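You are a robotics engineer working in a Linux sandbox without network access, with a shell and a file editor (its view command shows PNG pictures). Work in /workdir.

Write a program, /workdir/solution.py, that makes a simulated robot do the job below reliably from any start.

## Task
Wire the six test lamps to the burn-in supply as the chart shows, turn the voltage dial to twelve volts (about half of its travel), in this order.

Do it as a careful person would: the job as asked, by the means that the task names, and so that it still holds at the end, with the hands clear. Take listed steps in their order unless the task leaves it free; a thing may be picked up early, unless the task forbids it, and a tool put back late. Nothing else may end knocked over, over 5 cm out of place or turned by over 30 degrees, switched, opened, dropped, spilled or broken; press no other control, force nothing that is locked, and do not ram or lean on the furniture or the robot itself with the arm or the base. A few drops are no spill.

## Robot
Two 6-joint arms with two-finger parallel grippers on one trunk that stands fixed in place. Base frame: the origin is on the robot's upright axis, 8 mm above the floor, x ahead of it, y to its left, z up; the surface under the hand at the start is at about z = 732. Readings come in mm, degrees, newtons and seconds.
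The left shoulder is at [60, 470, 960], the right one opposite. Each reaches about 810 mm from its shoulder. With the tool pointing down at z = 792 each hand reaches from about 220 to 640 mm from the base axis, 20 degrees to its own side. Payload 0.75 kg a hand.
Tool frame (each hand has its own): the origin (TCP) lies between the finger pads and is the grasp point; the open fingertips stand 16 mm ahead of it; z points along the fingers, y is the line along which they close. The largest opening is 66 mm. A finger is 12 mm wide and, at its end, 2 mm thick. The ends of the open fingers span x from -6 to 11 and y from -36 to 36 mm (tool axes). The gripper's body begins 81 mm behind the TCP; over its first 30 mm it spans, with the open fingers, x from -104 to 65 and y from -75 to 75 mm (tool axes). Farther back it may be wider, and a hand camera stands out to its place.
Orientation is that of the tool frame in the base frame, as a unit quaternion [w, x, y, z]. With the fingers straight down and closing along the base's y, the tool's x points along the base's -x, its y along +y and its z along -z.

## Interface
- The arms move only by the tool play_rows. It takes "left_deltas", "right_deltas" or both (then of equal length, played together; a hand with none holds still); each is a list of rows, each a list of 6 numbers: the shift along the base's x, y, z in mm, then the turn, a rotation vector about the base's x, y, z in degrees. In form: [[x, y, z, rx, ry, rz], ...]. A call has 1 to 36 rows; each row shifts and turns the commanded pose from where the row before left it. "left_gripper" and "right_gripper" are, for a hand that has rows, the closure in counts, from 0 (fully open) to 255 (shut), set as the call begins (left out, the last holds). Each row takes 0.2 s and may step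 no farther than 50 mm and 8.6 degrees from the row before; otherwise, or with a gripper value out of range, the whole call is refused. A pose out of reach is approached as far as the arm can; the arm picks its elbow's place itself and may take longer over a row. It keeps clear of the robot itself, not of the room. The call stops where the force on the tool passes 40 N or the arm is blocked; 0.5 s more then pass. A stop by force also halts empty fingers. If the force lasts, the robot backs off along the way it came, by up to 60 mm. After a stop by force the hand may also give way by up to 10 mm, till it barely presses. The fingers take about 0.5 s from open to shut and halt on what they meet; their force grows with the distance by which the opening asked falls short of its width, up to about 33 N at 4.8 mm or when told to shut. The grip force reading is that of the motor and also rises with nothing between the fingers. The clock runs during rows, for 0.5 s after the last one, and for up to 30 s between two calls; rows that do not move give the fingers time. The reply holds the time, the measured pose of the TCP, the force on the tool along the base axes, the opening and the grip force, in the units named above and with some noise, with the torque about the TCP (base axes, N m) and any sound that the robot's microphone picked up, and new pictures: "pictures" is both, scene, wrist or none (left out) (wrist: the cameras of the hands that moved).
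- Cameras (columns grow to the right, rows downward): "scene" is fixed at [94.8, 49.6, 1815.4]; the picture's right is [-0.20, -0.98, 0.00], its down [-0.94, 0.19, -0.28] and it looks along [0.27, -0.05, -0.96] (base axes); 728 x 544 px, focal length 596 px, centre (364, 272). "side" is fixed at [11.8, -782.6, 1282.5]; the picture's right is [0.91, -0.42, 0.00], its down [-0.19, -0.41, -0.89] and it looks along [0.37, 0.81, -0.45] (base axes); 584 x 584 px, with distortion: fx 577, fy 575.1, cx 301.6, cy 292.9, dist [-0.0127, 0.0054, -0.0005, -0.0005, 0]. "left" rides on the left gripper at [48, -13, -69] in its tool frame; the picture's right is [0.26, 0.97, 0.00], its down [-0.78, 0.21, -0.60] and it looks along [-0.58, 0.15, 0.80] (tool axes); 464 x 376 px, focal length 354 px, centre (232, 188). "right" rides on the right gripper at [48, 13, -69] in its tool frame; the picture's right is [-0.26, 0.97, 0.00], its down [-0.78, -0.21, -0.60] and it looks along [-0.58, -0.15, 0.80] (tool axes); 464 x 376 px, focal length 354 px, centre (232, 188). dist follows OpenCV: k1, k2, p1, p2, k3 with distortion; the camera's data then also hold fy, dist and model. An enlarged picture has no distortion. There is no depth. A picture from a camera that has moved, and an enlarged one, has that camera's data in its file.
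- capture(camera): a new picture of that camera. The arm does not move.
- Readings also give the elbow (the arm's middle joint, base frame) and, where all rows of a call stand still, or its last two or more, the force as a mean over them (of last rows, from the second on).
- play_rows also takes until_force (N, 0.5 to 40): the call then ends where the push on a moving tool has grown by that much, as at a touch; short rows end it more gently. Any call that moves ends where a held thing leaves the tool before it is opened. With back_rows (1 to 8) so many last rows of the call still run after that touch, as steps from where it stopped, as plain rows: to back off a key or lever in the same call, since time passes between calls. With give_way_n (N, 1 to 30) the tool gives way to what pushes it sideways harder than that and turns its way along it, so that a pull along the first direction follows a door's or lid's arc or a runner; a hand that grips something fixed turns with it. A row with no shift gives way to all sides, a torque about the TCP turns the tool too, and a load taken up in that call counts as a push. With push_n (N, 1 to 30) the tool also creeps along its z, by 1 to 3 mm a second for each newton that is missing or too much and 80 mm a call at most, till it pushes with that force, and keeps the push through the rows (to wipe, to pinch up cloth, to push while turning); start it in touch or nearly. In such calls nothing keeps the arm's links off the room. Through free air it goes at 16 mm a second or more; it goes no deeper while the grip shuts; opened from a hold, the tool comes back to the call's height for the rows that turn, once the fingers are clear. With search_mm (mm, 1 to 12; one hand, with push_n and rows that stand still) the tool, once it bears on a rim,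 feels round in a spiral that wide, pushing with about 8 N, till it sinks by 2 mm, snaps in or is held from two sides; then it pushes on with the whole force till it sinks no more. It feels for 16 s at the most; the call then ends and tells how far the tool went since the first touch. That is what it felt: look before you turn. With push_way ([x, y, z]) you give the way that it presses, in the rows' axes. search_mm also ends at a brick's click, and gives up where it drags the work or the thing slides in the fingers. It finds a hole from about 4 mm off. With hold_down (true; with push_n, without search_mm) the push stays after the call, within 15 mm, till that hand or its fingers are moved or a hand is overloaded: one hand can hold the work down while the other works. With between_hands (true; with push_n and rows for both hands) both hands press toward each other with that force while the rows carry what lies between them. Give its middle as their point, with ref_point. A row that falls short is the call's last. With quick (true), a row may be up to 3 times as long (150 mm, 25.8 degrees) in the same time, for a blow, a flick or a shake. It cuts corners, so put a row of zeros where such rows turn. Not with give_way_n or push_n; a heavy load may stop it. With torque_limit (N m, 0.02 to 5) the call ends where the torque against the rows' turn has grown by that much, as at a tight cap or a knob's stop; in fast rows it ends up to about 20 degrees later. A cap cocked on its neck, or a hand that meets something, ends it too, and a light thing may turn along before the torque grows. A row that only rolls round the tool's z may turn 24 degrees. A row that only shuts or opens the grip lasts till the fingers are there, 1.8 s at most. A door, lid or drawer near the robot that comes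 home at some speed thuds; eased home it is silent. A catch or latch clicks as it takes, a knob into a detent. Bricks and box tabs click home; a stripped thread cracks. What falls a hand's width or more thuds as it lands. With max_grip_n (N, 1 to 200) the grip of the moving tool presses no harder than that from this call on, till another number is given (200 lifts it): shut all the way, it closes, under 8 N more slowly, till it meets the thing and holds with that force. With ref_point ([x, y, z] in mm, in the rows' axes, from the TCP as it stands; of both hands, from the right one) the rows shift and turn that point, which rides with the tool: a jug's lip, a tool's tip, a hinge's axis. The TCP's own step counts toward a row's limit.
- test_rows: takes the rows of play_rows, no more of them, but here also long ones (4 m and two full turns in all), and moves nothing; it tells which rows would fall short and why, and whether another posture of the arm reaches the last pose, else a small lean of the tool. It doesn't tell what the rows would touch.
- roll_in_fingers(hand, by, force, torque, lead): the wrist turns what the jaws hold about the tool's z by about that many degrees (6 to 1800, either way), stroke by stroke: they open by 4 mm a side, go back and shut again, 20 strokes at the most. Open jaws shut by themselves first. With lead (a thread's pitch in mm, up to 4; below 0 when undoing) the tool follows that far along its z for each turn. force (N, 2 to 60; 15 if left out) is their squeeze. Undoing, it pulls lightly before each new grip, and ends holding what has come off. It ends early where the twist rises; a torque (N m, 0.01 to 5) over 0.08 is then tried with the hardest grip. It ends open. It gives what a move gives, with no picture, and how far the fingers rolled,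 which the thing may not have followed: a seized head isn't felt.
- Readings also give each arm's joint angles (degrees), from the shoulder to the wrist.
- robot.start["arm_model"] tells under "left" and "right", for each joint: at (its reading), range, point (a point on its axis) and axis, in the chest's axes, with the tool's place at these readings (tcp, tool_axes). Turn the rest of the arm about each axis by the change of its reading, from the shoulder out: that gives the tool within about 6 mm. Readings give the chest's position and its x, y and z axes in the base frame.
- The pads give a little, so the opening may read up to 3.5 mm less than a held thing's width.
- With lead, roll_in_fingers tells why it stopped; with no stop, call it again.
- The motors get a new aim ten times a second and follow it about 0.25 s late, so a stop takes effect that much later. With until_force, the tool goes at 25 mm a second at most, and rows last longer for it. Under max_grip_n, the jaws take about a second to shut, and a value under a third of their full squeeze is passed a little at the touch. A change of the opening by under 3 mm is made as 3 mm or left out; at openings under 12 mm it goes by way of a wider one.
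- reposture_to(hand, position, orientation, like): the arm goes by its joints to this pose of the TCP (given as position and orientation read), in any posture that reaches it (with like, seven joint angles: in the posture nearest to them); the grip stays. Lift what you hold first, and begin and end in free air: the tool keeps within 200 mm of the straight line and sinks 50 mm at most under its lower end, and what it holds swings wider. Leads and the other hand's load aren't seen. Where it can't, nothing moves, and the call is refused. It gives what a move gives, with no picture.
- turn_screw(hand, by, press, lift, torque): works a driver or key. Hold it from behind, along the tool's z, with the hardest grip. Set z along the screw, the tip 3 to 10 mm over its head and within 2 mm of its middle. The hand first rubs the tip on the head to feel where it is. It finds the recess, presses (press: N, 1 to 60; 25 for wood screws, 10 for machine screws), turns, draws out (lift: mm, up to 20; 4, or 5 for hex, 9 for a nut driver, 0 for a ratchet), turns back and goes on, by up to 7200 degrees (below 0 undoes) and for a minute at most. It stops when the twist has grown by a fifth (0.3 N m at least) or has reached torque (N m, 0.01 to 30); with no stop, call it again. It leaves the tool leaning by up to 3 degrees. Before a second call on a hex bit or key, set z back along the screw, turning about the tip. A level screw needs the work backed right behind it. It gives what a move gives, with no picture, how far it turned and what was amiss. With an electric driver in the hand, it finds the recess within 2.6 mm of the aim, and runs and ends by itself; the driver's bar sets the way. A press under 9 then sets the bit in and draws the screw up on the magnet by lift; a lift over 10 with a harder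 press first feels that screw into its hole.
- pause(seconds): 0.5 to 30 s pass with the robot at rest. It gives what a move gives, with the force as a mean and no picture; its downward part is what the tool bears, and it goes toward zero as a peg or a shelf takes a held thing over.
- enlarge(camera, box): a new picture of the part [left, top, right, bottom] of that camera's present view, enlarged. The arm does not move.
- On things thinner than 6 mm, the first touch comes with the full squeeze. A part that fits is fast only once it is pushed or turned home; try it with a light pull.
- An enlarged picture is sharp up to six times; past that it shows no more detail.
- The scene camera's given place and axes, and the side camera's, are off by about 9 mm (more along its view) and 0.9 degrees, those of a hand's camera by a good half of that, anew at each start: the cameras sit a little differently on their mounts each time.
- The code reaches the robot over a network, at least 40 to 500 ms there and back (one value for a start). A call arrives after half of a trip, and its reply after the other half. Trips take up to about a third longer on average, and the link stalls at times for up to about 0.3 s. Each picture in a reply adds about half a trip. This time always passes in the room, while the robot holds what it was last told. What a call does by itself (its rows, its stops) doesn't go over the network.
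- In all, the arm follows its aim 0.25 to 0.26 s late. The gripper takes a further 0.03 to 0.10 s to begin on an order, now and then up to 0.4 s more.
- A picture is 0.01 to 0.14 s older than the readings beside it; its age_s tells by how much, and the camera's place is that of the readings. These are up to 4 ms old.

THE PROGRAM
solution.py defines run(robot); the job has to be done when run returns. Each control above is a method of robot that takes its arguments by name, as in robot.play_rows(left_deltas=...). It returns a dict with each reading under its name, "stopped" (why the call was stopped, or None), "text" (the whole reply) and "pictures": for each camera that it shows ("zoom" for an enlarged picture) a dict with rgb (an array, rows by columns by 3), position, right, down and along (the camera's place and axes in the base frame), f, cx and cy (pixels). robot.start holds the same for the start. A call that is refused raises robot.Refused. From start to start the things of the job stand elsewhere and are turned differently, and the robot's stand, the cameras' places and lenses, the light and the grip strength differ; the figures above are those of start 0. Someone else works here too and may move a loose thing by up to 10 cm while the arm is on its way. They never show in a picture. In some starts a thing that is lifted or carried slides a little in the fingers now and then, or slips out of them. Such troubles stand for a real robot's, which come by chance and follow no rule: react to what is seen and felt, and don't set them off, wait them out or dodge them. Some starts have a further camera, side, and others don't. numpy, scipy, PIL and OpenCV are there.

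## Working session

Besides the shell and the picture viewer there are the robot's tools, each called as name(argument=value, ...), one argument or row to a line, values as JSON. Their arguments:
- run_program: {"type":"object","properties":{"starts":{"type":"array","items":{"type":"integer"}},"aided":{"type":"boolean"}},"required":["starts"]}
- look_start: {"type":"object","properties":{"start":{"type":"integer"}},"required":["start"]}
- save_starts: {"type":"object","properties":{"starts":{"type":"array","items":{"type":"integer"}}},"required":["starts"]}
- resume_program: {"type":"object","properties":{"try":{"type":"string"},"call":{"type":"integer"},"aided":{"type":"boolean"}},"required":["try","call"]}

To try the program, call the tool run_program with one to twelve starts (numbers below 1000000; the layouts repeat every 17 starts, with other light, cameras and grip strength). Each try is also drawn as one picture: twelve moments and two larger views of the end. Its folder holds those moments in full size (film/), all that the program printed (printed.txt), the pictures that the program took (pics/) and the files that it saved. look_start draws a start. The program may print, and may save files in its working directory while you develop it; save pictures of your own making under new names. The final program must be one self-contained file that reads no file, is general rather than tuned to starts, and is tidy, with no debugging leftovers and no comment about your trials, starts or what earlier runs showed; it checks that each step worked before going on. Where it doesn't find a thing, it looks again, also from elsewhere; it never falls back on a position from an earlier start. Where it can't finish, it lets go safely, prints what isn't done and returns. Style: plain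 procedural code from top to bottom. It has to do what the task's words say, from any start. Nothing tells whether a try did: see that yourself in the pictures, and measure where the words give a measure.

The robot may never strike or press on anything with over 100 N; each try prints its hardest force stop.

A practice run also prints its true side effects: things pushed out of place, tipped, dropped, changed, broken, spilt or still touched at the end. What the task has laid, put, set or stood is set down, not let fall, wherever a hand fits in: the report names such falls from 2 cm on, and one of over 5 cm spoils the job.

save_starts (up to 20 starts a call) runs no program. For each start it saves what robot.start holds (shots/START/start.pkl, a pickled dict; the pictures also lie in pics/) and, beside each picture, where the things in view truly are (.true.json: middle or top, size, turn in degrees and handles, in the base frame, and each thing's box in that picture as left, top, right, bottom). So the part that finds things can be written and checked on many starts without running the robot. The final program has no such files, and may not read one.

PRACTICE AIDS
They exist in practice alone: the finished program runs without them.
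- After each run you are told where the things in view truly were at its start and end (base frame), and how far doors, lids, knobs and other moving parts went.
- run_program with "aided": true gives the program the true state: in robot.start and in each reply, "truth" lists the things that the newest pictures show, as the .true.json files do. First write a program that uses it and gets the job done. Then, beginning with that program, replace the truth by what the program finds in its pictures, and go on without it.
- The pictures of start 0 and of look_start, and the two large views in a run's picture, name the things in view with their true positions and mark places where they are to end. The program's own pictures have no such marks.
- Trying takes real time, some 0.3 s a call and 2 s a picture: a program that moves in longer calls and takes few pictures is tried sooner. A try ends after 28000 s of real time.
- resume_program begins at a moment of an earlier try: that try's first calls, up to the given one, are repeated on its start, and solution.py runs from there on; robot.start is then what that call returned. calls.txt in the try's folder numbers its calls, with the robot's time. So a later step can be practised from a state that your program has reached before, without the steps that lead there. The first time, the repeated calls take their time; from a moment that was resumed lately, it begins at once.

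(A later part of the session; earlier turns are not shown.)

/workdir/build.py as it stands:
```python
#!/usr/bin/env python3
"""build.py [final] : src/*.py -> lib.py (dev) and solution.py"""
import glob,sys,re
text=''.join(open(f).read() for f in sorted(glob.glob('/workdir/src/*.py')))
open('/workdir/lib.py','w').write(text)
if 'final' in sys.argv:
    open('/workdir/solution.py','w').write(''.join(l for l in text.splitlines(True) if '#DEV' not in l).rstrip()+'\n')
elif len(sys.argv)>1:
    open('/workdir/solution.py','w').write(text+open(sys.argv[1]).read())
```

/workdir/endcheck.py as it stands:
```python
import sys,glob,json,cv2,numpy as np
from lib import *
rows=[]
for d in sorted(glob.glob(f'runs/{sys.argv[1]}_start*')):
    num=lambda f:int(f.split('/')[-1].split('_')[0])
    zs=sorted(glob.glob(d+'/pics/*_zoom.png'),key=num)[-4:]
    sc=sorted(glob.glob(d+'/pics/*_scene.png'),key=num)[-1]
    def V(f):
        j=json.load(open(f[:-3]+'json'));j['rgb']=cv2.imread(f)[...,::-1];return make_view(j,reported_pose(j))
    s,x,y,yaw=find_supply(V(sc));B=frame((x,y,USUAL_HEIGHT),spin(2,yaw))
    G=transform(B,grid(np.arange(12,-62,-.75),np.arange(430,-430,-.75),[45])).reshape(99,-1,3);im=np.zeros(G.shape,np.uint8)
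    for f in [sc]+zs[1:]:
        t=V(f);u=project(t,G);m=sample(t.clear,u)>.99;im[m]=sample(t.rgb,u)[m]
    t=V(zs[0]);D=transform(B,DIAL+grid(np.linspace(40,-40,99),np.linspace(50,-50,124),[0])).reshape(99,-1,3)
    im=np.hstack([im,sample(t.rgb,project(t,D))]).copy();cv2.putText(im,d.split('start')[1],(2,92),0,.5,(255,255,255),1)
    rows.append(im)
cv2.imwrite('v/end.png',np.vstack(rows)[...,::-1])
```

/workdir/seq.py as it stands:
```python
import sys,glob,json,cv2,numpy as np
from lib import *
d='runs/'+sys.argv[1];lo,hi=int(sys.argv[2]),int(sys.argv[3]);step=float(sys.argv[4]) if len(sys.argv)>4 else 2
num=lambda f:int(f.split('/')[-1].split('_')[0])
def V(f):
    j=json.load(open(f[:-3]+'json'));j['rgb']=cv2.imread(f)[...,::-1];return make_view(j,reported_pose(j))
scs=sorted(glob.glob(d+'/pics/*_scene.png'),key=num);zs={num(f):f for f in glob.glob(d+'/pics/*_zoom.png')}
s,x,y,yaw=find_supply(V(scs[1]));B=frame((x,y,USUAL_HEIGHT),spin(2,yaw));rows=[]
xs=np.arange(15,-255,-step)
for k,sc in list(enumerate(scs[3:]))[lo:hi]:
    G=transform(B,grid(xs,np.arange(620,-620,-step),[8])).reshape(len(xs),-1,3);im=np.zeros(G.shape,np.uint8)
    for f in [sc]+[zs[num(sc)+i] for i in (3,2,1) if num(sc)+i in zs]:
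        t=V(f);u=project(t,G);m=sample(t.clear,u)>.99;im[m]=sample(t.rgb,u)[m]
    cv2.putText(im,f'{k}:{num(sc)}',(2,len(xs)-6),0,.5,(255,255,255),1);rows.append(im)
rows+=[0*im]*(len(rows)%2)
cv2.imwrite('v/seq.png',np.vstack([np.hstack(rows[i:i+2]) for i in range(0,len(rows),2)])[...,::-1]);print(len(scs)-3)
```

run_program(
  starts=[152,1018,1037,1041,1044,1073,1089,1090,1123,1160,1172,125],
)

```text
start 152: the program ran to its end; ended at 1954 s after 806 calls; force stops 0; side effects: none; picture: runs/045_start152/film.png
truly, at the start (base frame, mm): red lead middle [417.0, 72.0, 734.0]; red plug middle [404.0, 317.0, 737.0], turned -130.0 degrees; red plug middle [419.0, -174.0, 737.0], turned -95.0 degrees; yellow lead middle [371.0, -91.0, 733.0]; yellow plug middle [316.0, 153.0, 737.0], turned 73.0 degrees; yellow plug middle [411.0, -338.0, 737.0], turned -65.0 degrees; blue lead middle [473.0, 59.0, 733.0]; blue plug middle [464.0, 311.0, 737.0], turned -71.0 degrees; blue plug middle [482.0, -193.0, 737.0], turned -73.0 degrees; white lead middle [335.0, -9.0, 734.0]; white plug middle [330.0, 242.0, 737.0], turned 11.0 degrees; white plug middle [346.0, -259.0, 737.0], turned -105.0 degrees; green lead middle [441.0, 69.0, 733.0]; green plug middle [432.0, 320.0, 737.0], turned -68.0 degrees; green plug middle [449.0, -183.0, 737.0], turned -52.0 degrees; black lead middle [417.0, -24.0, 733.0]
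truly, at the end (base frame, mm): red lead middle [395.0, 251.0, 749.0]; red plug middle [491.0, 420.0, 775.0], turned -71.0 degrees; red plug middle [501.0, 93.0, 775.0], turned 96.0 degrees; yellow lead middle [393.0, 160.0, 754.0]; yellow plug middle [494.0, 325.0, 775.0], turned -118.0 degrees; yellow plug middle [504.0, 9.0, 775.0], turned 92.0 degrees; blue lead middle [379.0, 214.0, 750.0]; blue plug middle [497.0, 230.0, 775.0], turned -74.0 degrees; blue plug middle [500.0, 135.0, 775.0], turned -118.0 degrees; white lead middle [384.0, -68.0, 751.0]; white plug middle [502.0, 51.0, 775.0], turned 91.0 degrees; white plug middle [509.0, -170.0, 775.0], turned -123.0 degrees; green lead middle [385.0, -181.0, 750.0]; green plug middle [506.0, -75.0, 775.0], turned 82.0 degrees; green plug middle [512.0, -265.0, 775.0], turned 5.0 degrees; black lead middle [409.0, -201.0, 750.0]
126543DEFCBA 0 click
The six lamps are wired as the chart shows, and the dial stands at twelve volts.

start 1018: the program ran to its end; ended at 1464 s after 693 calls; force stops 0; side effects: none; picture: runs/045_start1018/film.png
truly, at the start (base frame, mm): red lead middle [343.0, 60.0, 735.0]; red plug middle [343.0, 312.0, 738.0], turned -81.0 degrees; red plug middle [338.0, -191.0, 738.0], turned -68.0 degrees; yellow lead middle [258.0, -86.0, 734.0]; yellow plug middle [276.0, 165.0, 738.0], turned -67.0 degrees; yellow plug middle [240.0, -337.0, 738.0], turned -61.0 degrees; blue lead middle [427.0, -18.0, 734.0]; blue plug middle [444.0, 233.0, 738.0], turned -76.0 degrees; blue plug middle [410.0, -269.0, 738.0], turned -77.0 degrees; white lead middle [294.0, -175.0, 734.0]; white plug middle [308.0, 76.0, 738.0], turned -89.0 degrees; white plug middle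 [279.0, -426.0, 738.0], turned -56.0 degrees; green lead middle [406.0, 70.0, 734.0]; green plug middle [437.0, 320.0, 738.0], turned -95.0 degrees; green plug middle [375.0, -180.0, 738.0], turned -53.0 degrees; black lead middle [332.0, -97.0, 734.0]
truly, at the end (base frame, mm): red lead middle [366.0, 188.0, 750.0]; red plug middle [479.0, 343.0, 776.0], turned 87.0 degrees; red plug middle [454.0, 17.0, 776.0], turned 94.0 degrees; yellow lead middle [354.0, 97.0, 751.0]; yellow plug middle [472.0, 248.0, 776.0], turned -25.0 degrees; yellow plug middle [447.0, -66.0, 776.0], turned -138.0 degrees; blue lead middle [332.0, 110.0, 752.0]; blue plug middle [465.0, 154.0, 776.0], turned -126.0 degrees; blue plug middle [458.0, 59.0, 776.0], turned -163.0 degrees; white lead middle [331.0, -154.0, 751.0]; white plug middle [451.0, -25.0, 776.0], turned 83.0 degrees; white plug middle [434.0, -245.0, 776.0], turned -89.0 degrees; green lead middle [320.0, -271.0, 752.0]; green plug middle [441.0, -150.0, 776.0], turned 48.0 degrees; green plug middle [426.0, -340.0, 776.0], turned 85.0 degrees; black lead middle [328.0, -262.0, 753.0]
651234CBADEF 0 click
The six lamps are wired as the chart shows, and the dial stands at twelve volts.

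start 1037: the program ran to its end; ended at 1417 s after 692 calls; force stops 0; side effects: none; picture: runs/045_start1037/film.png
truly, at the start (base frame, mm): red lead middle [380.0, 93.0, 735.0]; red plug middle [390.0, 344.0, 739.0], turned -97.0 degrees; red plug middle [370.0, -158.0, 739.0], turned -35.0 degrees; yellow lead middle [326.0, -150.0, 736.0]; yellow plug middle [281.0, 96.0, 739.0], turned -5.0 degrees; yellow plug middle [369.0, -397.0, 739.0], turned -101.0 degrees; blue lead middle [432.0, -40.0, 735.0]; blue plug middle [436.0, 212.0, 739.0], turned -75.0 degrees; blue plug middle [426.0, -292.0, 739.0], turned -77.0 degrees; white lead middle [310.0, -115.0, 738.0]; white plug middle [319.0, 133.0, 739.0], turned -84.0 degrees; white plug middle [281.0, -363.0, 739.0], turned 175.0 degrees; green lead middle [335.0, -19.0, 735.0]; green plug middle [284.0, 228.0, 739.0], turned -10.0 degrees; green plug middle [380.0, -266.0, 739.0], turned -48.0 degrees; black lead middle [337.0, -43.0, 736.0]
truly, at the end (base frame, mm): red lead middle [362.0, 200.0, 751.0]; red plug middle [466.0, 362.0, 777.0], turned 82.0 degrees; red plug middle [462.0, 35.0, 777.0], turned 103.0 degrees; yellow lead middle [357.0, 107.0, 752.0]; yellow plug middle [465.0, 267.0, 777.0], turned -116.0 degrees; yellow plug middle [459.0, -49.0, 777.0], turned 91.0 degrees; blue lead middle [338.0, 143.0, 753.0]; blue plug middle [464.0, 172.0, 777.0], turned -177.0 degrees; blue plug middle [462.0, 77.0, 776.0], turned -177.0 degrees; white lead middle [365.0, -164.0, 752.0]; white plug middle [461.0, -7.0, 777.0], turned 88.0 degrees; white plug middle [457.0, -228.0, 777.0], turned -86.0 degrees; green lead middle [334.0, -207.0, 752.0]; green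 plug middle [458.0, -133.0, 777.0], turned 13.0 degrees; green plug middle [456.0, -323.0, 777.0], turned 94.0 degrees; black lead middle [355.0, -255.0, 751.0]
612354CBAEDF 0 click
The six lamps are wired as the chart shows, and the dial stands at twelve volts.

start 1041: the program ran to its end; ended at 1317 s after 673 calls; force stops 0; side effects: none; picture: runs/045_start1041/film.png
truly, at the start (base frame, mm): red lead middle [306.0, 64.0, 744.0]; red plug middle [275.0, 313.0, 748.0], turned -78.0 degrees; red plug middle [336.0, -185.0, 748.0], turned -57.0 degrees; yellow lead middle [256.0, -132.0, 744.0]; yellow plug middle [234.0, 119.0, 748.0], turned -58.0 degrees; yellow plug middle [278.0, -382.0, 748.0], turned -52.0 degrees; blue lead middle [390.0, -29.0, 744.0]; blue plug middle [412.0, 222.0, 748.0], turned -81.0 degrees; blue plug middle [368.0, -280.0, 748.0], turned -95.0 degrees; white lead middle [351.0, -101.0, 745.0]; white plug middle [273.0, 132.0, 748.0], turned -76.0 degrees; white plug middle [401.0, -344.0, 748.0], turned -14.0 degrees; green lead middle [368.0, 119.0, 744.0]; green plug middle [350.0, 370.0, 748.0], turned -72.0 degrees; green plug middle [387.0, -131.0, 748.0], turned -85.0 degrees; black lead middle [276.0, -2.0, 744.0]
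truly, at the end (base frame, mm): red lead middle [333.0, 244.0, 762.0]; red plug middle [431.0, 411.0, 787.0], turned 95.0 degrees; red plug middle [437.0, 85.0, 786.0], turned -178.0 degrees; yellow lead middle [332.0, 156.0, 760.0]; yellow plug middle [432.0, 316.0, 787.0], turned 97.0 degrees; yellow plug middle [439.0, 1.0, 786.0], turned 94.0 degrees; blue lead middle [307.0, 165.0, 762.0]; blue plug middle [434.0, 221.0, 786.0], turned 54.0 degrees; blue plug middle [437.0, 126.0, 786.0], turned -129.0 degrees; white lead middle [318.0, -73.0, 762.0]; white plug middle [438.0, 43.0, 786.0], turned 90.0 degrees; white plug middle [442.0, -178.0, 786.0], turned -89.0 degrees; green lead middle [317.0, -180.0, 761.0]; green plug middle [440.0, -83.0, 786.0], turned -14.0 degrees; green plug middle [444.0, -273.0, 786.0], turned -101.0 degrees; black lead middle [341.0, -208.0, 761.0]
651243CEFDBA 0 click
The six lamps are wired as the chart shows, and the dial stands at twelve volts.

start 1044: the program ran to its end; ended at 1354 s after 665 calls; force stops 1, the hardest at 40 N; side effects: none; picture: runs/045_start1044/film.png
truly, at the start (base frame, mm): red lead middle [367.0, 87.0, 742.0]; red plug middle [362.0, 338.0, 746.0], turned -103.0 degrees; red plug middle [370.0, -165.0, 746.0], turned 138.0 degrees; yellow lead middle [276.0, -74.0, 742.0]; yellow plug middle [278.0, 178.0, 746.0], turned -64.0 degrees; yellow plug middle [275.0, -325.0, 746.0], turned -57.0 degrees; blue lead middle [413.0, 18.0, 742.0]; blue plug middle [424.0, 269.0, 746.0], turned -21.0 degrees; blue plug middle [402.0, -234.0, 746.0], turned -79.0 degrees; white lead middle [322.0, -100.0, 742.0]; white plug middle [313.0, 151.0, 746.0], turned -81.0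 degrees; white plug middle [331.0, -352.0, 746.0], turned -48.0 degrees; green lead middle [396.0, 109.0, 742.0]; green plug middle [402.0, 361.0, 746.0], turned 56.0 degrees; green plug middle [370.0, -139.0, 756.0], turned 91.0 degrees; black lead middle [345.0, 3.0, 742.0]
truly, at the end (base frame, mm): red lead middle [358.0, 265.0, 759.0]; red plug middle [454.0, 432.0, 784.0], turned 95.0 degrees; red plug middle [466.0, 106.0, 784.0], turned -112.0 degrees; yellow lead middle [357.0, 173.0, 759.0]; yellow plug middle [456.0, 337.0, 785.0], turned 98.0 degrees; yellow plug middle [467.0, 22.0, 784.0], turned 168.0 degrees; blue lead middle [334.0, 185.0, 760.0]; blue plug middle [461.0, 243.0, 784.0], turned 24.0 degrees; blue plug middle [464.0, 148.0, 784.0], turned -178.0 degrees; white lead middle [348.0, -53.0, 760.0]; white plug middle [467.0, 64.0, 784.0], turned 92.0 degrees; white plug middle [474.0, -157.0, 784.0], turned -96.0 degrees; green lead middle [350.0, -169.0, 760.0]; green plug middle [471.0, -62.0, 784.0], turned 53.0 degrees; green plug middle [477.0, -252.0, 785.0], turned 4.0 degrees; black lead middle [374.0, -189.0, 759.0]
126543DCEBAF 0 click
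The six lamps are wired as the chart shows, and the dial stands at twelve volts.

start 1073: the program ran to its end; ended at 1590 s after 706 calls; force stops 3, the hardest at 40 N; side effects: none; picture: runs/045_start1073/film.png
truly, at the start (base frame, mm): red lead middle [400.0, 128.0, 736.0]; red plug middle [416.0, 373.0, 739.0], turned 167.0 degrees; red plug middle [367.0, -118.0, 739.0], turned 71.0 degrees; yellow lead middle [287.0, 62.0, 735.0]; yellow plug middle [288.0, 314.0, 739.0], turned -63.0 degrees; yellow plug middle [286.0, -190.0, 739.0], turned -57.0 degrees; blue lead middle [463.0, 4.0, 735.0]; blue plug middle [477.0, 255.0, 739.0], turned -78.0 degrees; blue plug middle [448.0, -248.0, 739.0], turned -78.0 degrees; white lead middle [397.0, -74.0, 736.0]; white plug middle [361.0, 170.0, 739.0], turned -73.0 degrees; white plug middle [393.0, -325.0, 739.0], turned 84.0 degrees; green lead middle [410.0, 75.0, 735.0]; green plug middle [372.0, 320.0, 739.0], turned -43.0 degrees; green plug middle [429.0, -174.0, 739.0], turned -85.0 degrees; black lead middle [352.0, 39.0, 735.0]
truly, at the end (base frame, mm): red lead middle [387.0, 248.0, 751.0]; red plug middle [492.0, 408.0, 777.0], turned -100.0 degrees; red plug middle [485.0, 81.0, 777.0], turned 177.0 degrees; yellow lead middle [382.0, 155.0, 751.0]; yellow plug middle [490.0, 313.0, 777.0], turned -62.0 degrees; yellow plug middle [484.0, -3.0, 777.0], turned 98.0 degrees; blue lead middle [361.0, 188.0, 753.0]; blue plug middle [487.0, 218.0, 777.0], turned -116.0 degrees; blue plug middle [486.0, 123.0, 777.0], turned 163.0 degrees; white lead middle [380.0, -111.0, 755.0]; white plug middle [484.0, 39.0, 777.0], turned 91.0 degrees; white plug middle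 [480.0, -182.0, 777.0], turned -58.0 degrees; green lead middle [356.0, -192.0, 752.0]; green plug middle [482.0, -87.0, 777.0], turned 69.0 degrees; green plug middle [478.0, -277.0, 778.0], turned -47.0 degrees; black lead middle [379.0, -203.0, 752.0]
126543CBADEF 0 click
The six lamps are wired as the chart shows, and the dial stands at twelve volts.

start 1089: the program ran to its end; ended at 1384 s after 674 calls; force stops 0; side effects: none; picture: runs/045_start1089/film.png
truly, at the start (base frame, mm): red lead middle [411.0, 175.0, 745.0]; red plug middle [389.0, 425.0, 749.0], turned -91.0 degrees; red plug middle [435.0, -76.0, 749.0], turned -88.0 degrees; yellow lead middle [259.0, 11.0, 745.0]; yellow plug middle [258.0, 263.0, 749.0], turned -63.0 degrees; yellow plug middle [260.0, -241.0, 749.0], turned -56.0 degrees; blue lead middle [426.0, 22.0, 746.0]; blue plug middle [424.0, 272.0, 749.0], turned -75.0 degrees; blue plug middle [418.0, -229.0, 749.0], turned -81.0 degrees; white lead middle [302.0, -93.0, 745.0]; white plug middle [292.0, 158.0, 749.0], turned -82.0 degrees; white plug middle [311.0, -345.0, 749.0], turned -49.0 degrees; green lead middle [403.0, 111.0, 747.0]; green plug middle [447.0, 342.0, 749.0], turned -44.0 degrees; green plug middle [390.0, -113.0, 749.0], turned -88.0 degrees; black lead middle [347.0, -34.0, 745.0]
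truly, at the end (base frame, mm): red lead middle [358.0, 270.0, 762.0]; red plug middle [465.0, 433.0, 787.0], turned -169.0 degrees; red plug middle [453.0, 106.0, 787.0], turned -86.0 degrees; yellow lead middle [349.0, 181.0, 766.0]; yellow plug middle [461.0, 338.0, 787.0], turned -151.0 degrees; yellow plug middle [450.0, 23.0, 787.0], turned 166.0 degrees; blue lead middle [341.0, 238.0, 763.0]; blue plug middle [459.0, 244.0, 787.0], turned -56.0 degrees; blue plug middle [455.0, 148.0, 787.0], turned -174.0 degrees; white lead middle [326.0, -44.0, 763.0]; white plug middle [452.0, 64.0, 787.0], turned -10.0 degrees; white plug middle [445.0, -156.0, 787.0], turned -175.0 degrees; green lead middle [319.0, -160.0, 762.0]; green plug middle [447.0, -62.0, 787.0], turned 38.0 degrees; green plug middle [442.0, -251.0, 787.0], turned 178.0 degrees; black lead middle [342.0, -181.0, 762.0]
654123DEFCBA 0 click
The six lamps are wired as the chart shows, and the dial stands at twelve volts.

start 1090: the program ran to its end; ended at 1653 s after 701 calls; force stops 2, the hardest at 40 N; side effects: none; picture: runs/045_start1090/film.png
truly, at the start (base frame, mm): red lead middle [400.0, 128.0, 739.0]; red plug middle [416.0, 373.0, 741.0], turned 167.0 degrees; red plug middle [367.0, -118.0, 741.0], turned 71.0 degrees; yellow lead middle [287.0, 62.0, 738.0]; yellow plug middle [288.0, 314.0, 741.0], turned -63.0 degrees; yellow plug middle [286.0, -190.0, 741.0], turned -57.0 degrees; blue lead middle [463.0, 4.0, 738.0]; blue plug middle [477.0, 255.0, 741.0], turned -78.0 degrees; blue plug middle [448.0, -248.0, 741.0], turned -78.0 degrees; white lead middle [397.0, -74.0, 739.0]; white plug middle [361.0, 171.0, 742.0], turned -73.0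 degrees; white plug middle [394.0, -325.0, 741.0], turned 84.0 degrees; green lead middle [410.0, 75.0, 738.0]; green plug middle [372.0, 320.0, 741.0], turned -43.0 degrees; green plug middle [429.0, -174.0, 741.0], turned -85.0 degrees; black lead middle [352.0, 39.0, 738.0]
truly, at the end (base frame, mm): red lead middle [387.0, 245.0, 754.0]; red plug middle [492.0, 408.0, 780.0], turned -47.0 degrees; red plug middle [485.0, 81.0, 780.0], turned 115.0 degrees; yellow lead middle [381.0, 156.0, 757.0]; yellow plug middle [490.0, 313.0, 780.0], turned -21.0 degrees; yellow plug middle [482.0, -2.0, 779.0], turned 99.0 degrees; blue lead middle [371.0, 210.0, 754.0]; blue plug middle [488.0, 219.0, 780.0], turned -31.0 degrees; blue plug middle [486.0, 123.0, 780.0], turned -141.0 degrees; white lead middle [375.0, -100.0, 757.0]; white plug middle [485.0, 39.0, 780.0], turned 88.0 degrees; white plug middle [480.0, -182.0, 780.0], turned 44.0 degrees; green lead middle [365.0, -212.0, 755.0]; green plug middle [482.0, -87.0, 780.0], turned 102.0 degrees; green plug middle [478.0, -277.0, 780.0], turned -115.0 degrees; black lead middle [376.0, -202.0, 756.0]
165243CBADEF 0 click
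The six lamps are wired as the chart shows, and the dial stands at twelve volts.

start 1123: the program ran to its end; ended at 1363 s after 692 calls; force stops 0; side effects: none; picture: runs/045_start1123/film.png
truly, at the start (base frame, mm): red lead middle [411.0, 175.0, 739.0]; red plug middle [389.0, 425.0, 743.0], turned -91.0 degrees; red plug middle [435.0, -76.0, 743.0], turned -88.0 degrees; yellow lead middle [259.0, 11.0, 739.0]; yellow plug middle [258.0, 263.0, 743.0], turned -63.0 degrees; yellow plug middle [260.0, -241.0, 743.0], turned -56.0 degrees; blue lead middle [426.0, 22.0, 740.0]; blue plug middle [423.0, 272.0, 743.0], turned -75.0 degrees; blue plug middle [418.0, -229.0, 743.0], turned -81.0 degrees; white lead middle [302.0, -93.0, 739.0]; white plug middle [292.0, 158.0, 743.0], turned -82.0 degrees; white plug middle [311.0, -345.0, 743.0], turned -49.0 degrees; green lead middle [403.0, 111.0, 741.0]; green plug middle [447.0, 342.0, 743.0], turned -44.0 degrees; green plug middle [390.0, -113.0, 743.0], turned -88.0 degrees; black lead middle [347.0, -34.0, 739.0]
truly, at the end (base frame, mm): red lead middle [358.0, 273.0, 755.0]; red plug middle [465.0, 433.0, 781.0], turned 5.0 degrees; red plug middle [453.0, 107.0, 781.0], turned 107.0 degrees; yellow lead middle [352.0, 182.0, 756.0]; yellow plug middle [462.0, 338.0, 781.0], turned -176.0 degrees; yellow plug middle [451.0, 23.0, 781.0], turned 176.0 degrees; blue lead middle [331.0, 214.0, 758.0]; blue plug middle [457.0, 244.0, 781.0], turned -134.0 degrees; blue plug middle [455.0, 148.0, 781.0], turned 143.0 degrees; white lead middle [326.0, -44.0, 757.0]; white plug middle [452.0, 65.0, 781.0], turned 28.0 degrees; white plug middle [445.0, -156.0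, 781.0], turned -48.0 degrees; green lead middle [319.0, -160.0, 756.0]; green plug middle [447.0, -61.0, 781.0], turned 3.0 degrees; green plug middle [440.0, -251.0, 781.0], turned -159.0 degrees; black lead middle [342.0, -181.0, 756.0]
654123DECBFA 0 click
The six lamps are wired as the chart shows, and the dial stands at twelve volts.

start 1160: the program ran to its end; ended at 1271 s after 631 calls; force stops 0; side effects: none; picture: runs/045_start1160/film.png
truly, at the start (base frame, mm): red lead middle [306.0, 64.0, 742.0]; red plug middle [275.0, 313.0, 745.0], turned -79.0 degrees; red plug middle [336.0, -185.0, 745.0], turned -58.0 degrees; yellow lead middle [256.0, -132.0, 742.0]; yellow plug middle [234.0, 119.0, 745.0], turned -58.0 degrees; yellow plug middle [278.0, -383.0, 745.0], turned -52.0 degrees; blue lead middle [390.0, -29.0, 742.0]; blue plug middle [412.0, 222.0, 745.0], turned -91.0 degrees; blue plug middle [368.0, -280.0, 745.0], turned -95.0 degrees; white lead middle [351.0, -101.0, 742.0]; white plug middle [273.0, 131.0, 745.0], turned -80.0 degrees; white plug middle [401.0, -344.0, 745.0], turned 9.0 degrees; green lead middle [368.0, 119.0, 742.0]; green plug middle [350.0, 370.0, 745.0], turned -77.0 degrees; green plug middle [387.0, -132.0, 746.0], turned -85.0 degrees; black lead middle [276.0, -2.0, 742.0]
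truly, at the end (base frame, mm): red lead middle [333.0, 246.0, 758.0]; red plug middle [431.0, 411.0, 784.0], turned 91.0 degrees; red plug middle [437.0, 84.0, 784.0], turned -164.0 degrees; yellow lead middle [331.0, 154.0, 759.0]; yellow plug middle [432.0, 316.0, 784.0], turned 94.0 degrees; yellow plug middle [439.0, 1.0, 784.0], turned 93.0 degrees; blue lead middle [307.0, 166.0, 760.0]; blue plug middle [435.0, 221.0, 784.0], turned -152.0 degrees; blue plug middle [436.0, 126.0, 784.0], turned -125.0 degrees; white lead middle [340.0, -107.0, 758.0]; white plug middle [438.0, 42.0, 784.0], turned 90.0 degrees; white plug middle [442.0, -179.0, 784.0], turned 172.0 degrees; green lead middle [319.0, -157.0, 759.0]; green plug middle [440.0, -84.0, 784.0], turned 12.0 degrees; green plug middle [442.0, -273.0, 783.0], turned 178.0 degrees; black lead middle [339.0, -207.0, 759.0]
612354CBAEDF 0 click
The six lamps are wired as the chart shows, and the dial stands at twelve volts.

start 1172: the program ran to its end; ended at 1339 s after 685 calls; force stops 0; side effects: none; picture: runs/045_start1172/film.png
truly, at the start (base frame, mm): red lead middle [412.0, 69.0, 739.0]; red plug middle [405.0, 313.0, 742.0], turned -132.0 degrees; red plug middle [419.0, -174.0, 742.0], turned -101.0 degrees; yellow lead middle [371.0, -91.0, 738.0]; yellow plug middle [315.0, 152.0, 742.0], turned 81.0 degrees; yellow plug middle [411.0, -338.0, 742.0], turned -65.0 degrees; blue lead middle [473.0, 59.0, 738.0]; blue plug middle [464.0, 311.0, 742.0], turned -71.0 degrees; blue plug middle [482.0, -193.0, 742.0], turned -73.0 degrees; white lead middle [335.0, -9.0, 739.0]; white plug middle [330.0, 242.0, 742.0], turned 12.0 degrees; white plug middle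 [345.0, -259.0, 742.0], turned -106.0 degrees; green lead middle [441.0, 69.0, 738.0]; green plug middle [432.0, 320.0, 742.0], turned -82.0 degrees; green plug middle [449.0, -183.0, 742.0], turned -47.0 degrees; black lead middle [416.0, -24.0, 738.0]
truly, at the end (base frame, mm): red lead middle [394.0, 251.0, 754.0]; red plug middle [489.0, 420.0, 780.0], turned -141.0 degrees; red plug middle [500.0, 93.0, 780.0], turned 91.0 degrees; yellow lead middle [392.0, 161.0, 759.0]; yellow plug middle [494.0, 325.0, 780.0], turned 111.0 degrees; yellow plug middle [502.0, 9.0, 780.0], turned 92.0 degrees; blue lead middle [379.0, 216.0, 755.0]; blue plug middle [495.0, 230.0, 780.0], turned -16.0 degrees; blue plug middle [499.0, 135.0, 780.0], turned -158.0 degrees; white lead middle [383.0, -65.0, 756.0]; white plug middle [501.0, 51.0, 780.0], turned 90.0 degrees; white plug middle [509.0, -170.0, 780.0], turned -173.0 degrees; green lead middle [385.0, -180.0, 755.0]; green plug middle [506.0, -75.0, 780.0], turned 88.0 degrees; green plug middle [512.0, -265.0, 780.0], turned -2.0 degrees; black lead middle [409.0, -201.0, 754.0]
651243CDEBAF 0 click
The six lamps are wired as the chart shows, and the dial stands at twelve volts.

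start 125: the program ran to its end; ended at 1209 s after 638 calls; force stops 0; side effects: none; picture: runs/045_start125/film.png
truly, at the start (base frame, mm): red lead middle [353.0, 161.0, 742.0]; red plug middle [383.0, 411.0, 746.0], turned -113.0 degrees; red plug middle [322.0, -89.0, 746.0], turned -58.0 degrees; yellow lead middle [228.0, -70.0, 742.0]; yellow plug middle [244.0, 181.0, 746.0], turned -67.0 degrees; yellow plug middle [212.0, -322.0, 746.0], turned -60.0 degrees; blue lead middle [399.0, 23.0, 742.0]; blue plug middle [415.0, 275.0, 746.0], turned -77.0 degrees; blue plug middle [384.0, -228.0, 746.0], turned -79.0 degrees; white lead middle [251.0, -7.0, 742.0]; white plug middle [277.0, 244.0, 746.0], turned -93.0 degrees; white plug middle [225.0, -257.0, 746.0], turned -58.0 degrees; green lead middle [361.0, 66.0, 742.0]; green plug middle [383.0, 317.0, 746.0], turned -128.0 degrees; green plug middle [338.0, -185.0, 746.0], turned -49.0 degrees; black lead middle [289.0, -58.0, 742.0]
truly, at the end (base frame, mm): red lead middle [336.0, 263.0, 759.0]; red plug middle [451.0, 419.0, 785.0], turned 87.0 degrees; red plug middle [423.0, 93.0, 785.0], turned -149.0 degrees; yellow lead middle [322.0, 174.0, 764.0]; yellow plug middle [442.0, 324.0, 785.0], turned 92.0 degrees; yellow plug middle [414.0, 10.0, 784.0], turned 90.0 degrees; blue lead middle [316.0, 229.0, 760.0]; blue plug middle [434.0, 230.0, 785.0], turned -16.0 degrees; blue plug middle [425.0, 135.0, 784.0], turned -156.0 degrees; white lead middle [287.0, -50.0, 761.0]; white plug middle [419.0, 51.0, 785.0], turned -39.0 degrees; white plug middle [399.0, -169.0, 785.0], turned 70.0 degrees; green lead middle [275.0, -164.0, 760.0]; green plug middle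 [408.0, -74.0, 785.0], turned 13.0 degrees; green plug middle [391.0, -263.0, 785.0], turned 9.0 degrees; black lead middle [296.0, -188.0, 760.0]
651243CDEBAF 0 click
The six lamps are wired as the chart shows, and the dial stands at twelve volts.
```

```bash
cd /workdir; cp -r src src_045; python endcheck.py 045; for d in runs/045_*; do echo "== $d $(grep -c survey $d/notes.txt) $(grep survey $d/notes.txt | grep -vc 'missing 0 3')"; head -2 $d/notes.txt | cut -c1-150; grep -E "UNSEATED|LOOSE|FAILED|thud|STOPPED|traced|gave up|stray|FLIPPED" $d/notes.txt | cut -c1-170 | head -8; done; for s in 1044 1073 1090; do grep -B1 -A1 STOPPED runs/045_start$s/notes.txt | grep -v STOPPED | cut -c1-130; done
```

```text
== runs/045_start1018 20 17
[2] supply 0.75 450.15 -76.08 -0.08
[7] scene 1122 1128 0.71
== runs/045_start1037 20 15
[2] supply 0.98 474.00 -12.00 0.00
[7] scene 887 900 0.85
== runs/045_start1041 20 13
[2] supply 1.02 460.00 52.00 0.00
[7] scene 1079 1093 0.55
== runs/045_start1044 20 5
[2] supply 1.12 476.07 45.38 0.05
[7] scene 926 927 1.09
[352] STOPPED stopped in row 3 (right hand): the force on the tool passed its limit at 40 N (the readings are from after the stop); the commanded pose is now the measured
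== runs/045_start1073 20 16
[2] supply 1.10 508.02 39.31 -0.03
[7] scene 351 360 0.77
[432] STOPPED stopped in row 4 (right hand): the force on the tool passed its limit at 40 N (the readings are from after the stop); the commanded pose is now the measured
[433] STOPPED stopped in row 4 (right hand): the force on the tool passed its limit at 40 N (the readings are from after the stop); the commanded pose is now the measured
[434] STOPPED stopped in row 4 (right hand): the force on the tool passed its limit at 40 N (the readings are from after the stop); the commanded pose is now the measured
== runs/045_start1089 20 14
[2] supply 0.99 478.07 50.62 -0.05
[7] scene 1077 1079 0.92
== runs/045_start1090 20 17
[2] supply 1.07 506.00 24.00 0.00
[7] scene 1030 1035 0.50
[309] STOPPED stopped in row 3 (right hand): the force on the tool passed its limit at 40 N (the readings are from after the stop); the commanded pose is now the measured
[310] STOPPED stopped in row 3 (right hand): the force on the tool passed its limit at 40 N (the readings are from after the stop); the commanded pose is now the measured
== runs/045_start1123 20 16
[2] supply 1.10 462.07 28.62 -0.05
[7] scene 902 910 0.76
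== runs/045_start1160 20 0
[2] supply 1.17 466.00 -4.00 0.00
[7] scene 898 901 1.11
== runs/045_start1172 20 13
[2] supply 1.04 534.07 53.38 0.05
[7] scene 357 361 0.93
== runs/045_start125 21 0
[2] supply 1.10 434.15 29.92 -0.08
[7] scene 895 895 0.79
== runs/045_start152 25 18
[2] supply 0.77 524.00 46.00 0.00
[7] scene 1046 1055 0.54
[351] pin [ 8.7 -0.7 1.3 0.3 0. -0.4] [-34. -12. 0.] 25.00 
[352] pin [ 9.2 -0.6 1.4 -0.1 -0.1 -0.3] [ 7. 10. 2.] 25.00 
[431] pin [ 9.1 -0.3 -0.1 0.1 -0.3 0.1] [-30. 0. -0.] 31.50 
[432] pin [ 8.8 -0.3 0.3 0.1 -0.1 0.2] [-38. -10. 1.] 32.80 
[433] pin [ 9.5 -0.4 0.5 -0.1 0.1 0.2] [ -6. -10. 4.] 39.80 
[434] pin [10.7 -0.4 0.3 0.2 0.2 -0.3] [-5. -8. 2.] 40.00 snap
[308] stir 1.20
[309] pin [10.1 0.2 0.1 0. -0.1 0.1] [4. 4. 1.] 31.57 
[310] pin [12.1 0.5 -0.4 0.5 0.2 -0.4] [2. 2. 3.] 38.57 snap
```

View /workdir/v/end.png

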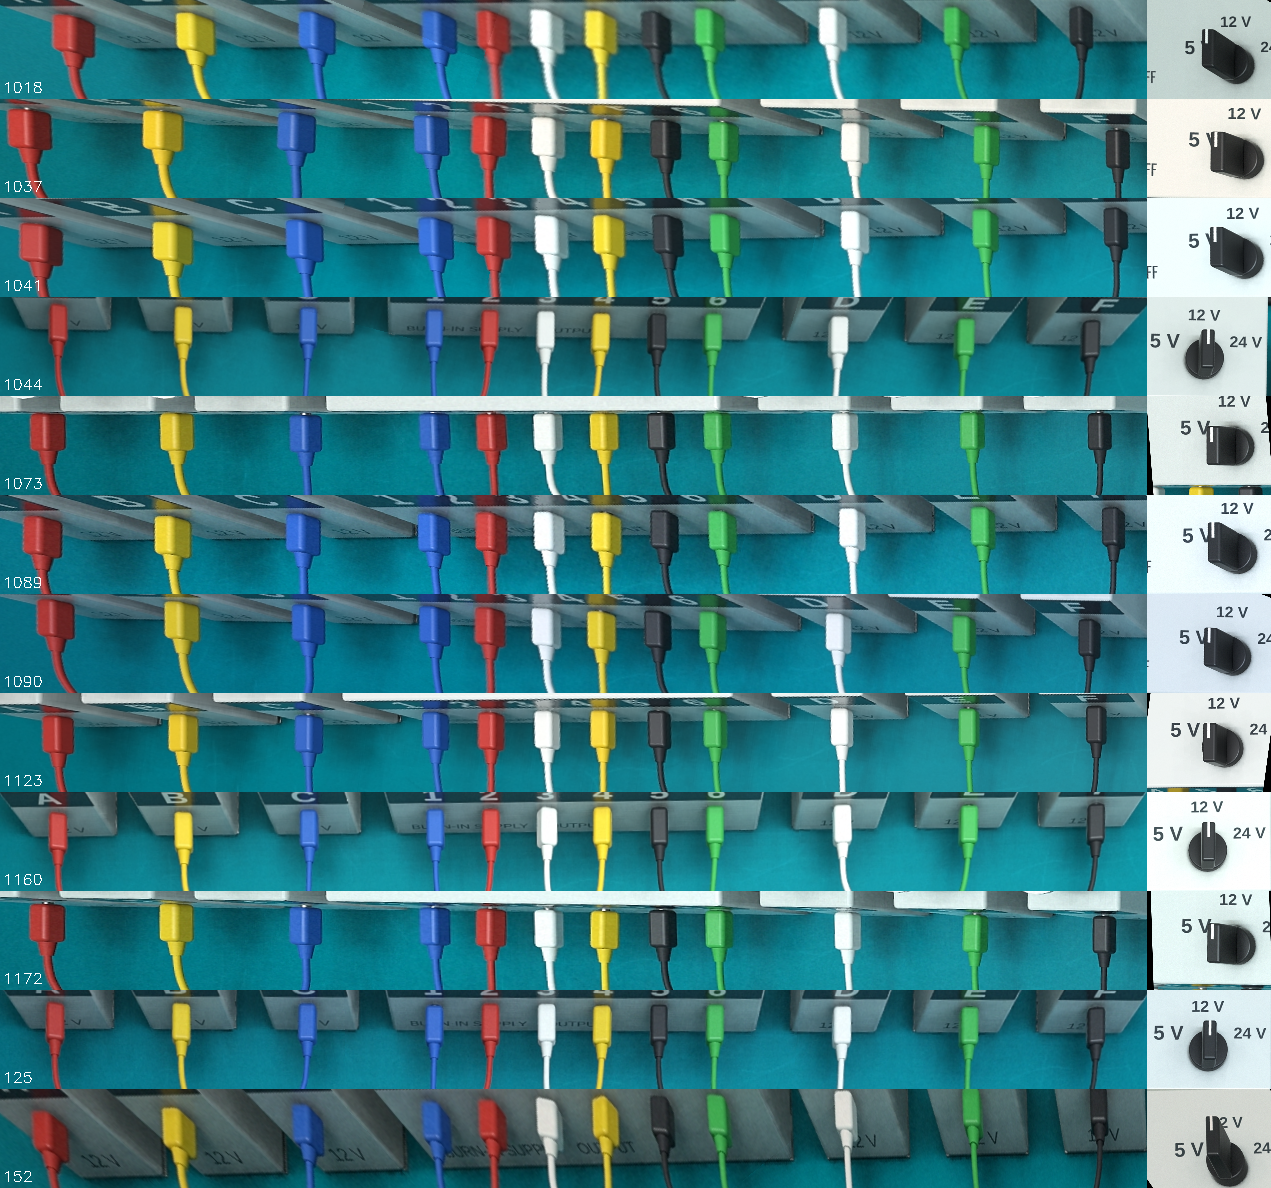

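```bash
cd /workdir; grep -E "PLAN|survey" runs/045_start152/notes.txt | cut -c1-150 | head -26; grep -vE "(play_rows|capture|enlarge|pause)$" runs/039_start226/calls.txt | cut -c1-220; python seq.py 045_start152 0 12
```

```text
[33] survey  missing 0 3 
[33] PLAN red A left [-104.4 290. 6.5 100.2] tilt 20.00 [-3.7 0. -3.6] roll 0 [-115. 560. 6.5 92. ] draw
[56] survey  missing 0 3 
[56] PLAN black F right [ -78.6 -300.3 6.5 -82.3] tilt 25.00 [-3.5 0. -3.1] roll 0 [ -75. -540. 6.5 -84. ] draw
[82] survey  missing 0 5 
[82] PLAN blue C left [-44. 281.9 6.5 89.2] tilt 15.00 [-3.9 0. -4. ] roll -14 [-165. 570. 6.5 94. ] draw
[108] survey  missing 0 5 
[108] PLAN green E right [ -74.9 -211.4 6.5 -88.6] tilt 20.00 [-3.7 0. -3.6] roll 7 [ -45. -570. 6.5 -88. ] draw
[135] survey  missing 0 5 
[135] PLAN black F right [ -75.5 -540.2 6.5 -80. ] tilt 20.00 [-3.7 0. -3.6] roll 0 [ -85. -550. 6.5 -88. ] draw
[162] survey  missing 0 5 
[162] PLAN blue C left [-166.2 568.9 6.5 93.7] tilt 20.00 [-3.7 0. -3.6] roll 0 [-55. 570. 6.5 90. ] draw
[190] survey  missing 0 5 
[190] PLAN black F right [ -85.3 -551.7 6.5 -84.1] tilt 20.00 [-3.7 0. -3.6] roll 0 [ -85. -550. 6.5 -88. ] draw
[218] survey  missing 0 5 
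[218] PLAN white D right [-181.4 -284.3 6.5 -91.4] tilt 20.00 [-3.7 0. -3.6] roll 0 [-155. -550. 6.5 -88. ] draw
[245] survey  missing 0 5 
[245] PLAN yellow B left [-198.5 127.5 6.5 102.6] tilt 20.00 [-3.7 0. -3.6] roll 0 [-175. 520. 6.5 92. ] draw rev
[271] survey  missing 0 5 
[271] PLAN red A left [-118.6 561.5 6.5 92. ] tilt 20.00 [-3.7 0. -3.5] roll 0 [-105. 550. 6.5 88. ] draw
[298] survey  missing 0 5 
[298] PLAN white D right [-157.6 -549.9 6.5 -90.8] tilt 20.00 [-3.7 0. -3.6] roll 0 [-145. -540. 6.5 -88. ] draw
[325] survey  missing 0 5 
[325] PLAN blue 1 left [-38.8 66. 6.5 -86.9] tilt 20.00 [-3.7 0. -3.6] roll 14 None
[364] survey 1 missing 0 5 
[364] PLAN red 2 left [-108.4 46.9 6.5 -91.7] tilt 30.00 [-3.4 0. -2.8] roll 0 None
27
```

View /workdir/v/seq.png

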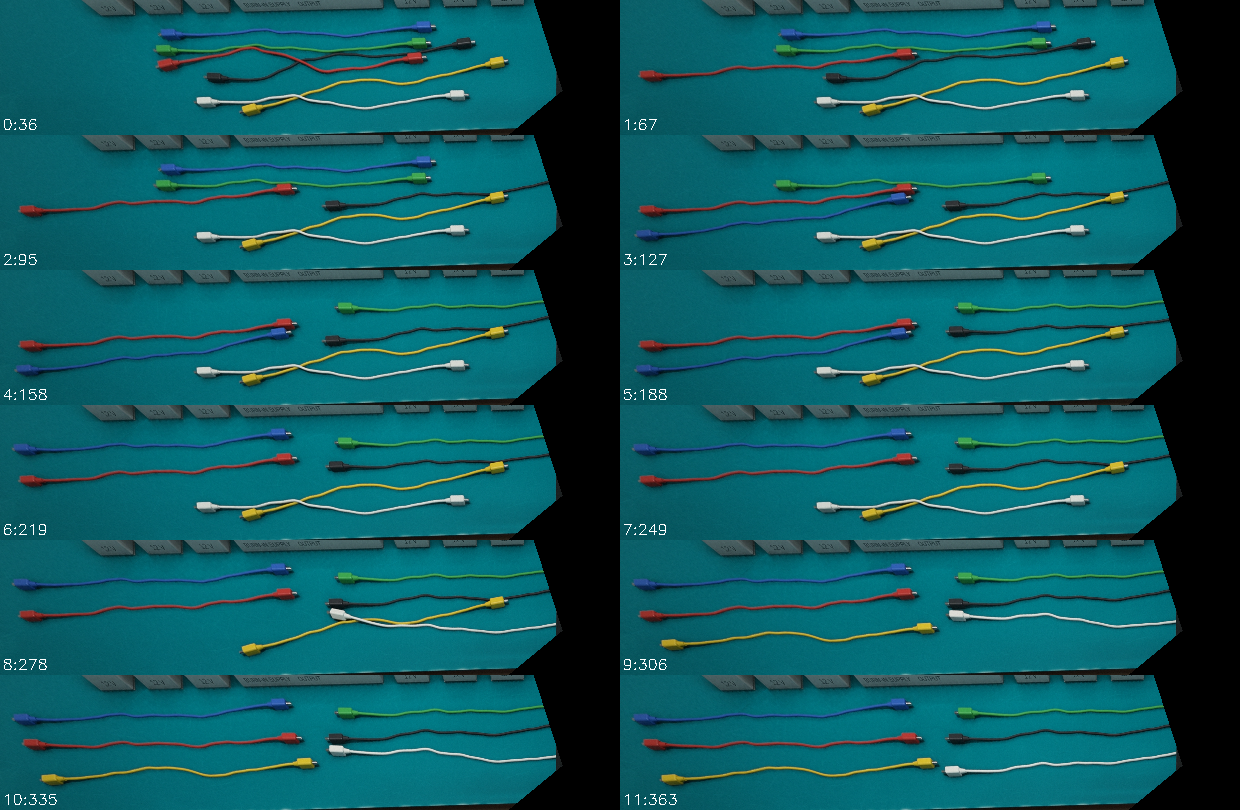

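```bash
cd /workdir && python build.py final && python lint.py | head -4 && cp solution.py final_046.py && grep -nE "DEV|hooks|open\(|pickle|note\(" solution.py
```

```text
unused top {'run'}
UNDEFINED top name
unused attrs {None}
1986 lines; long [] triple blank 0
```

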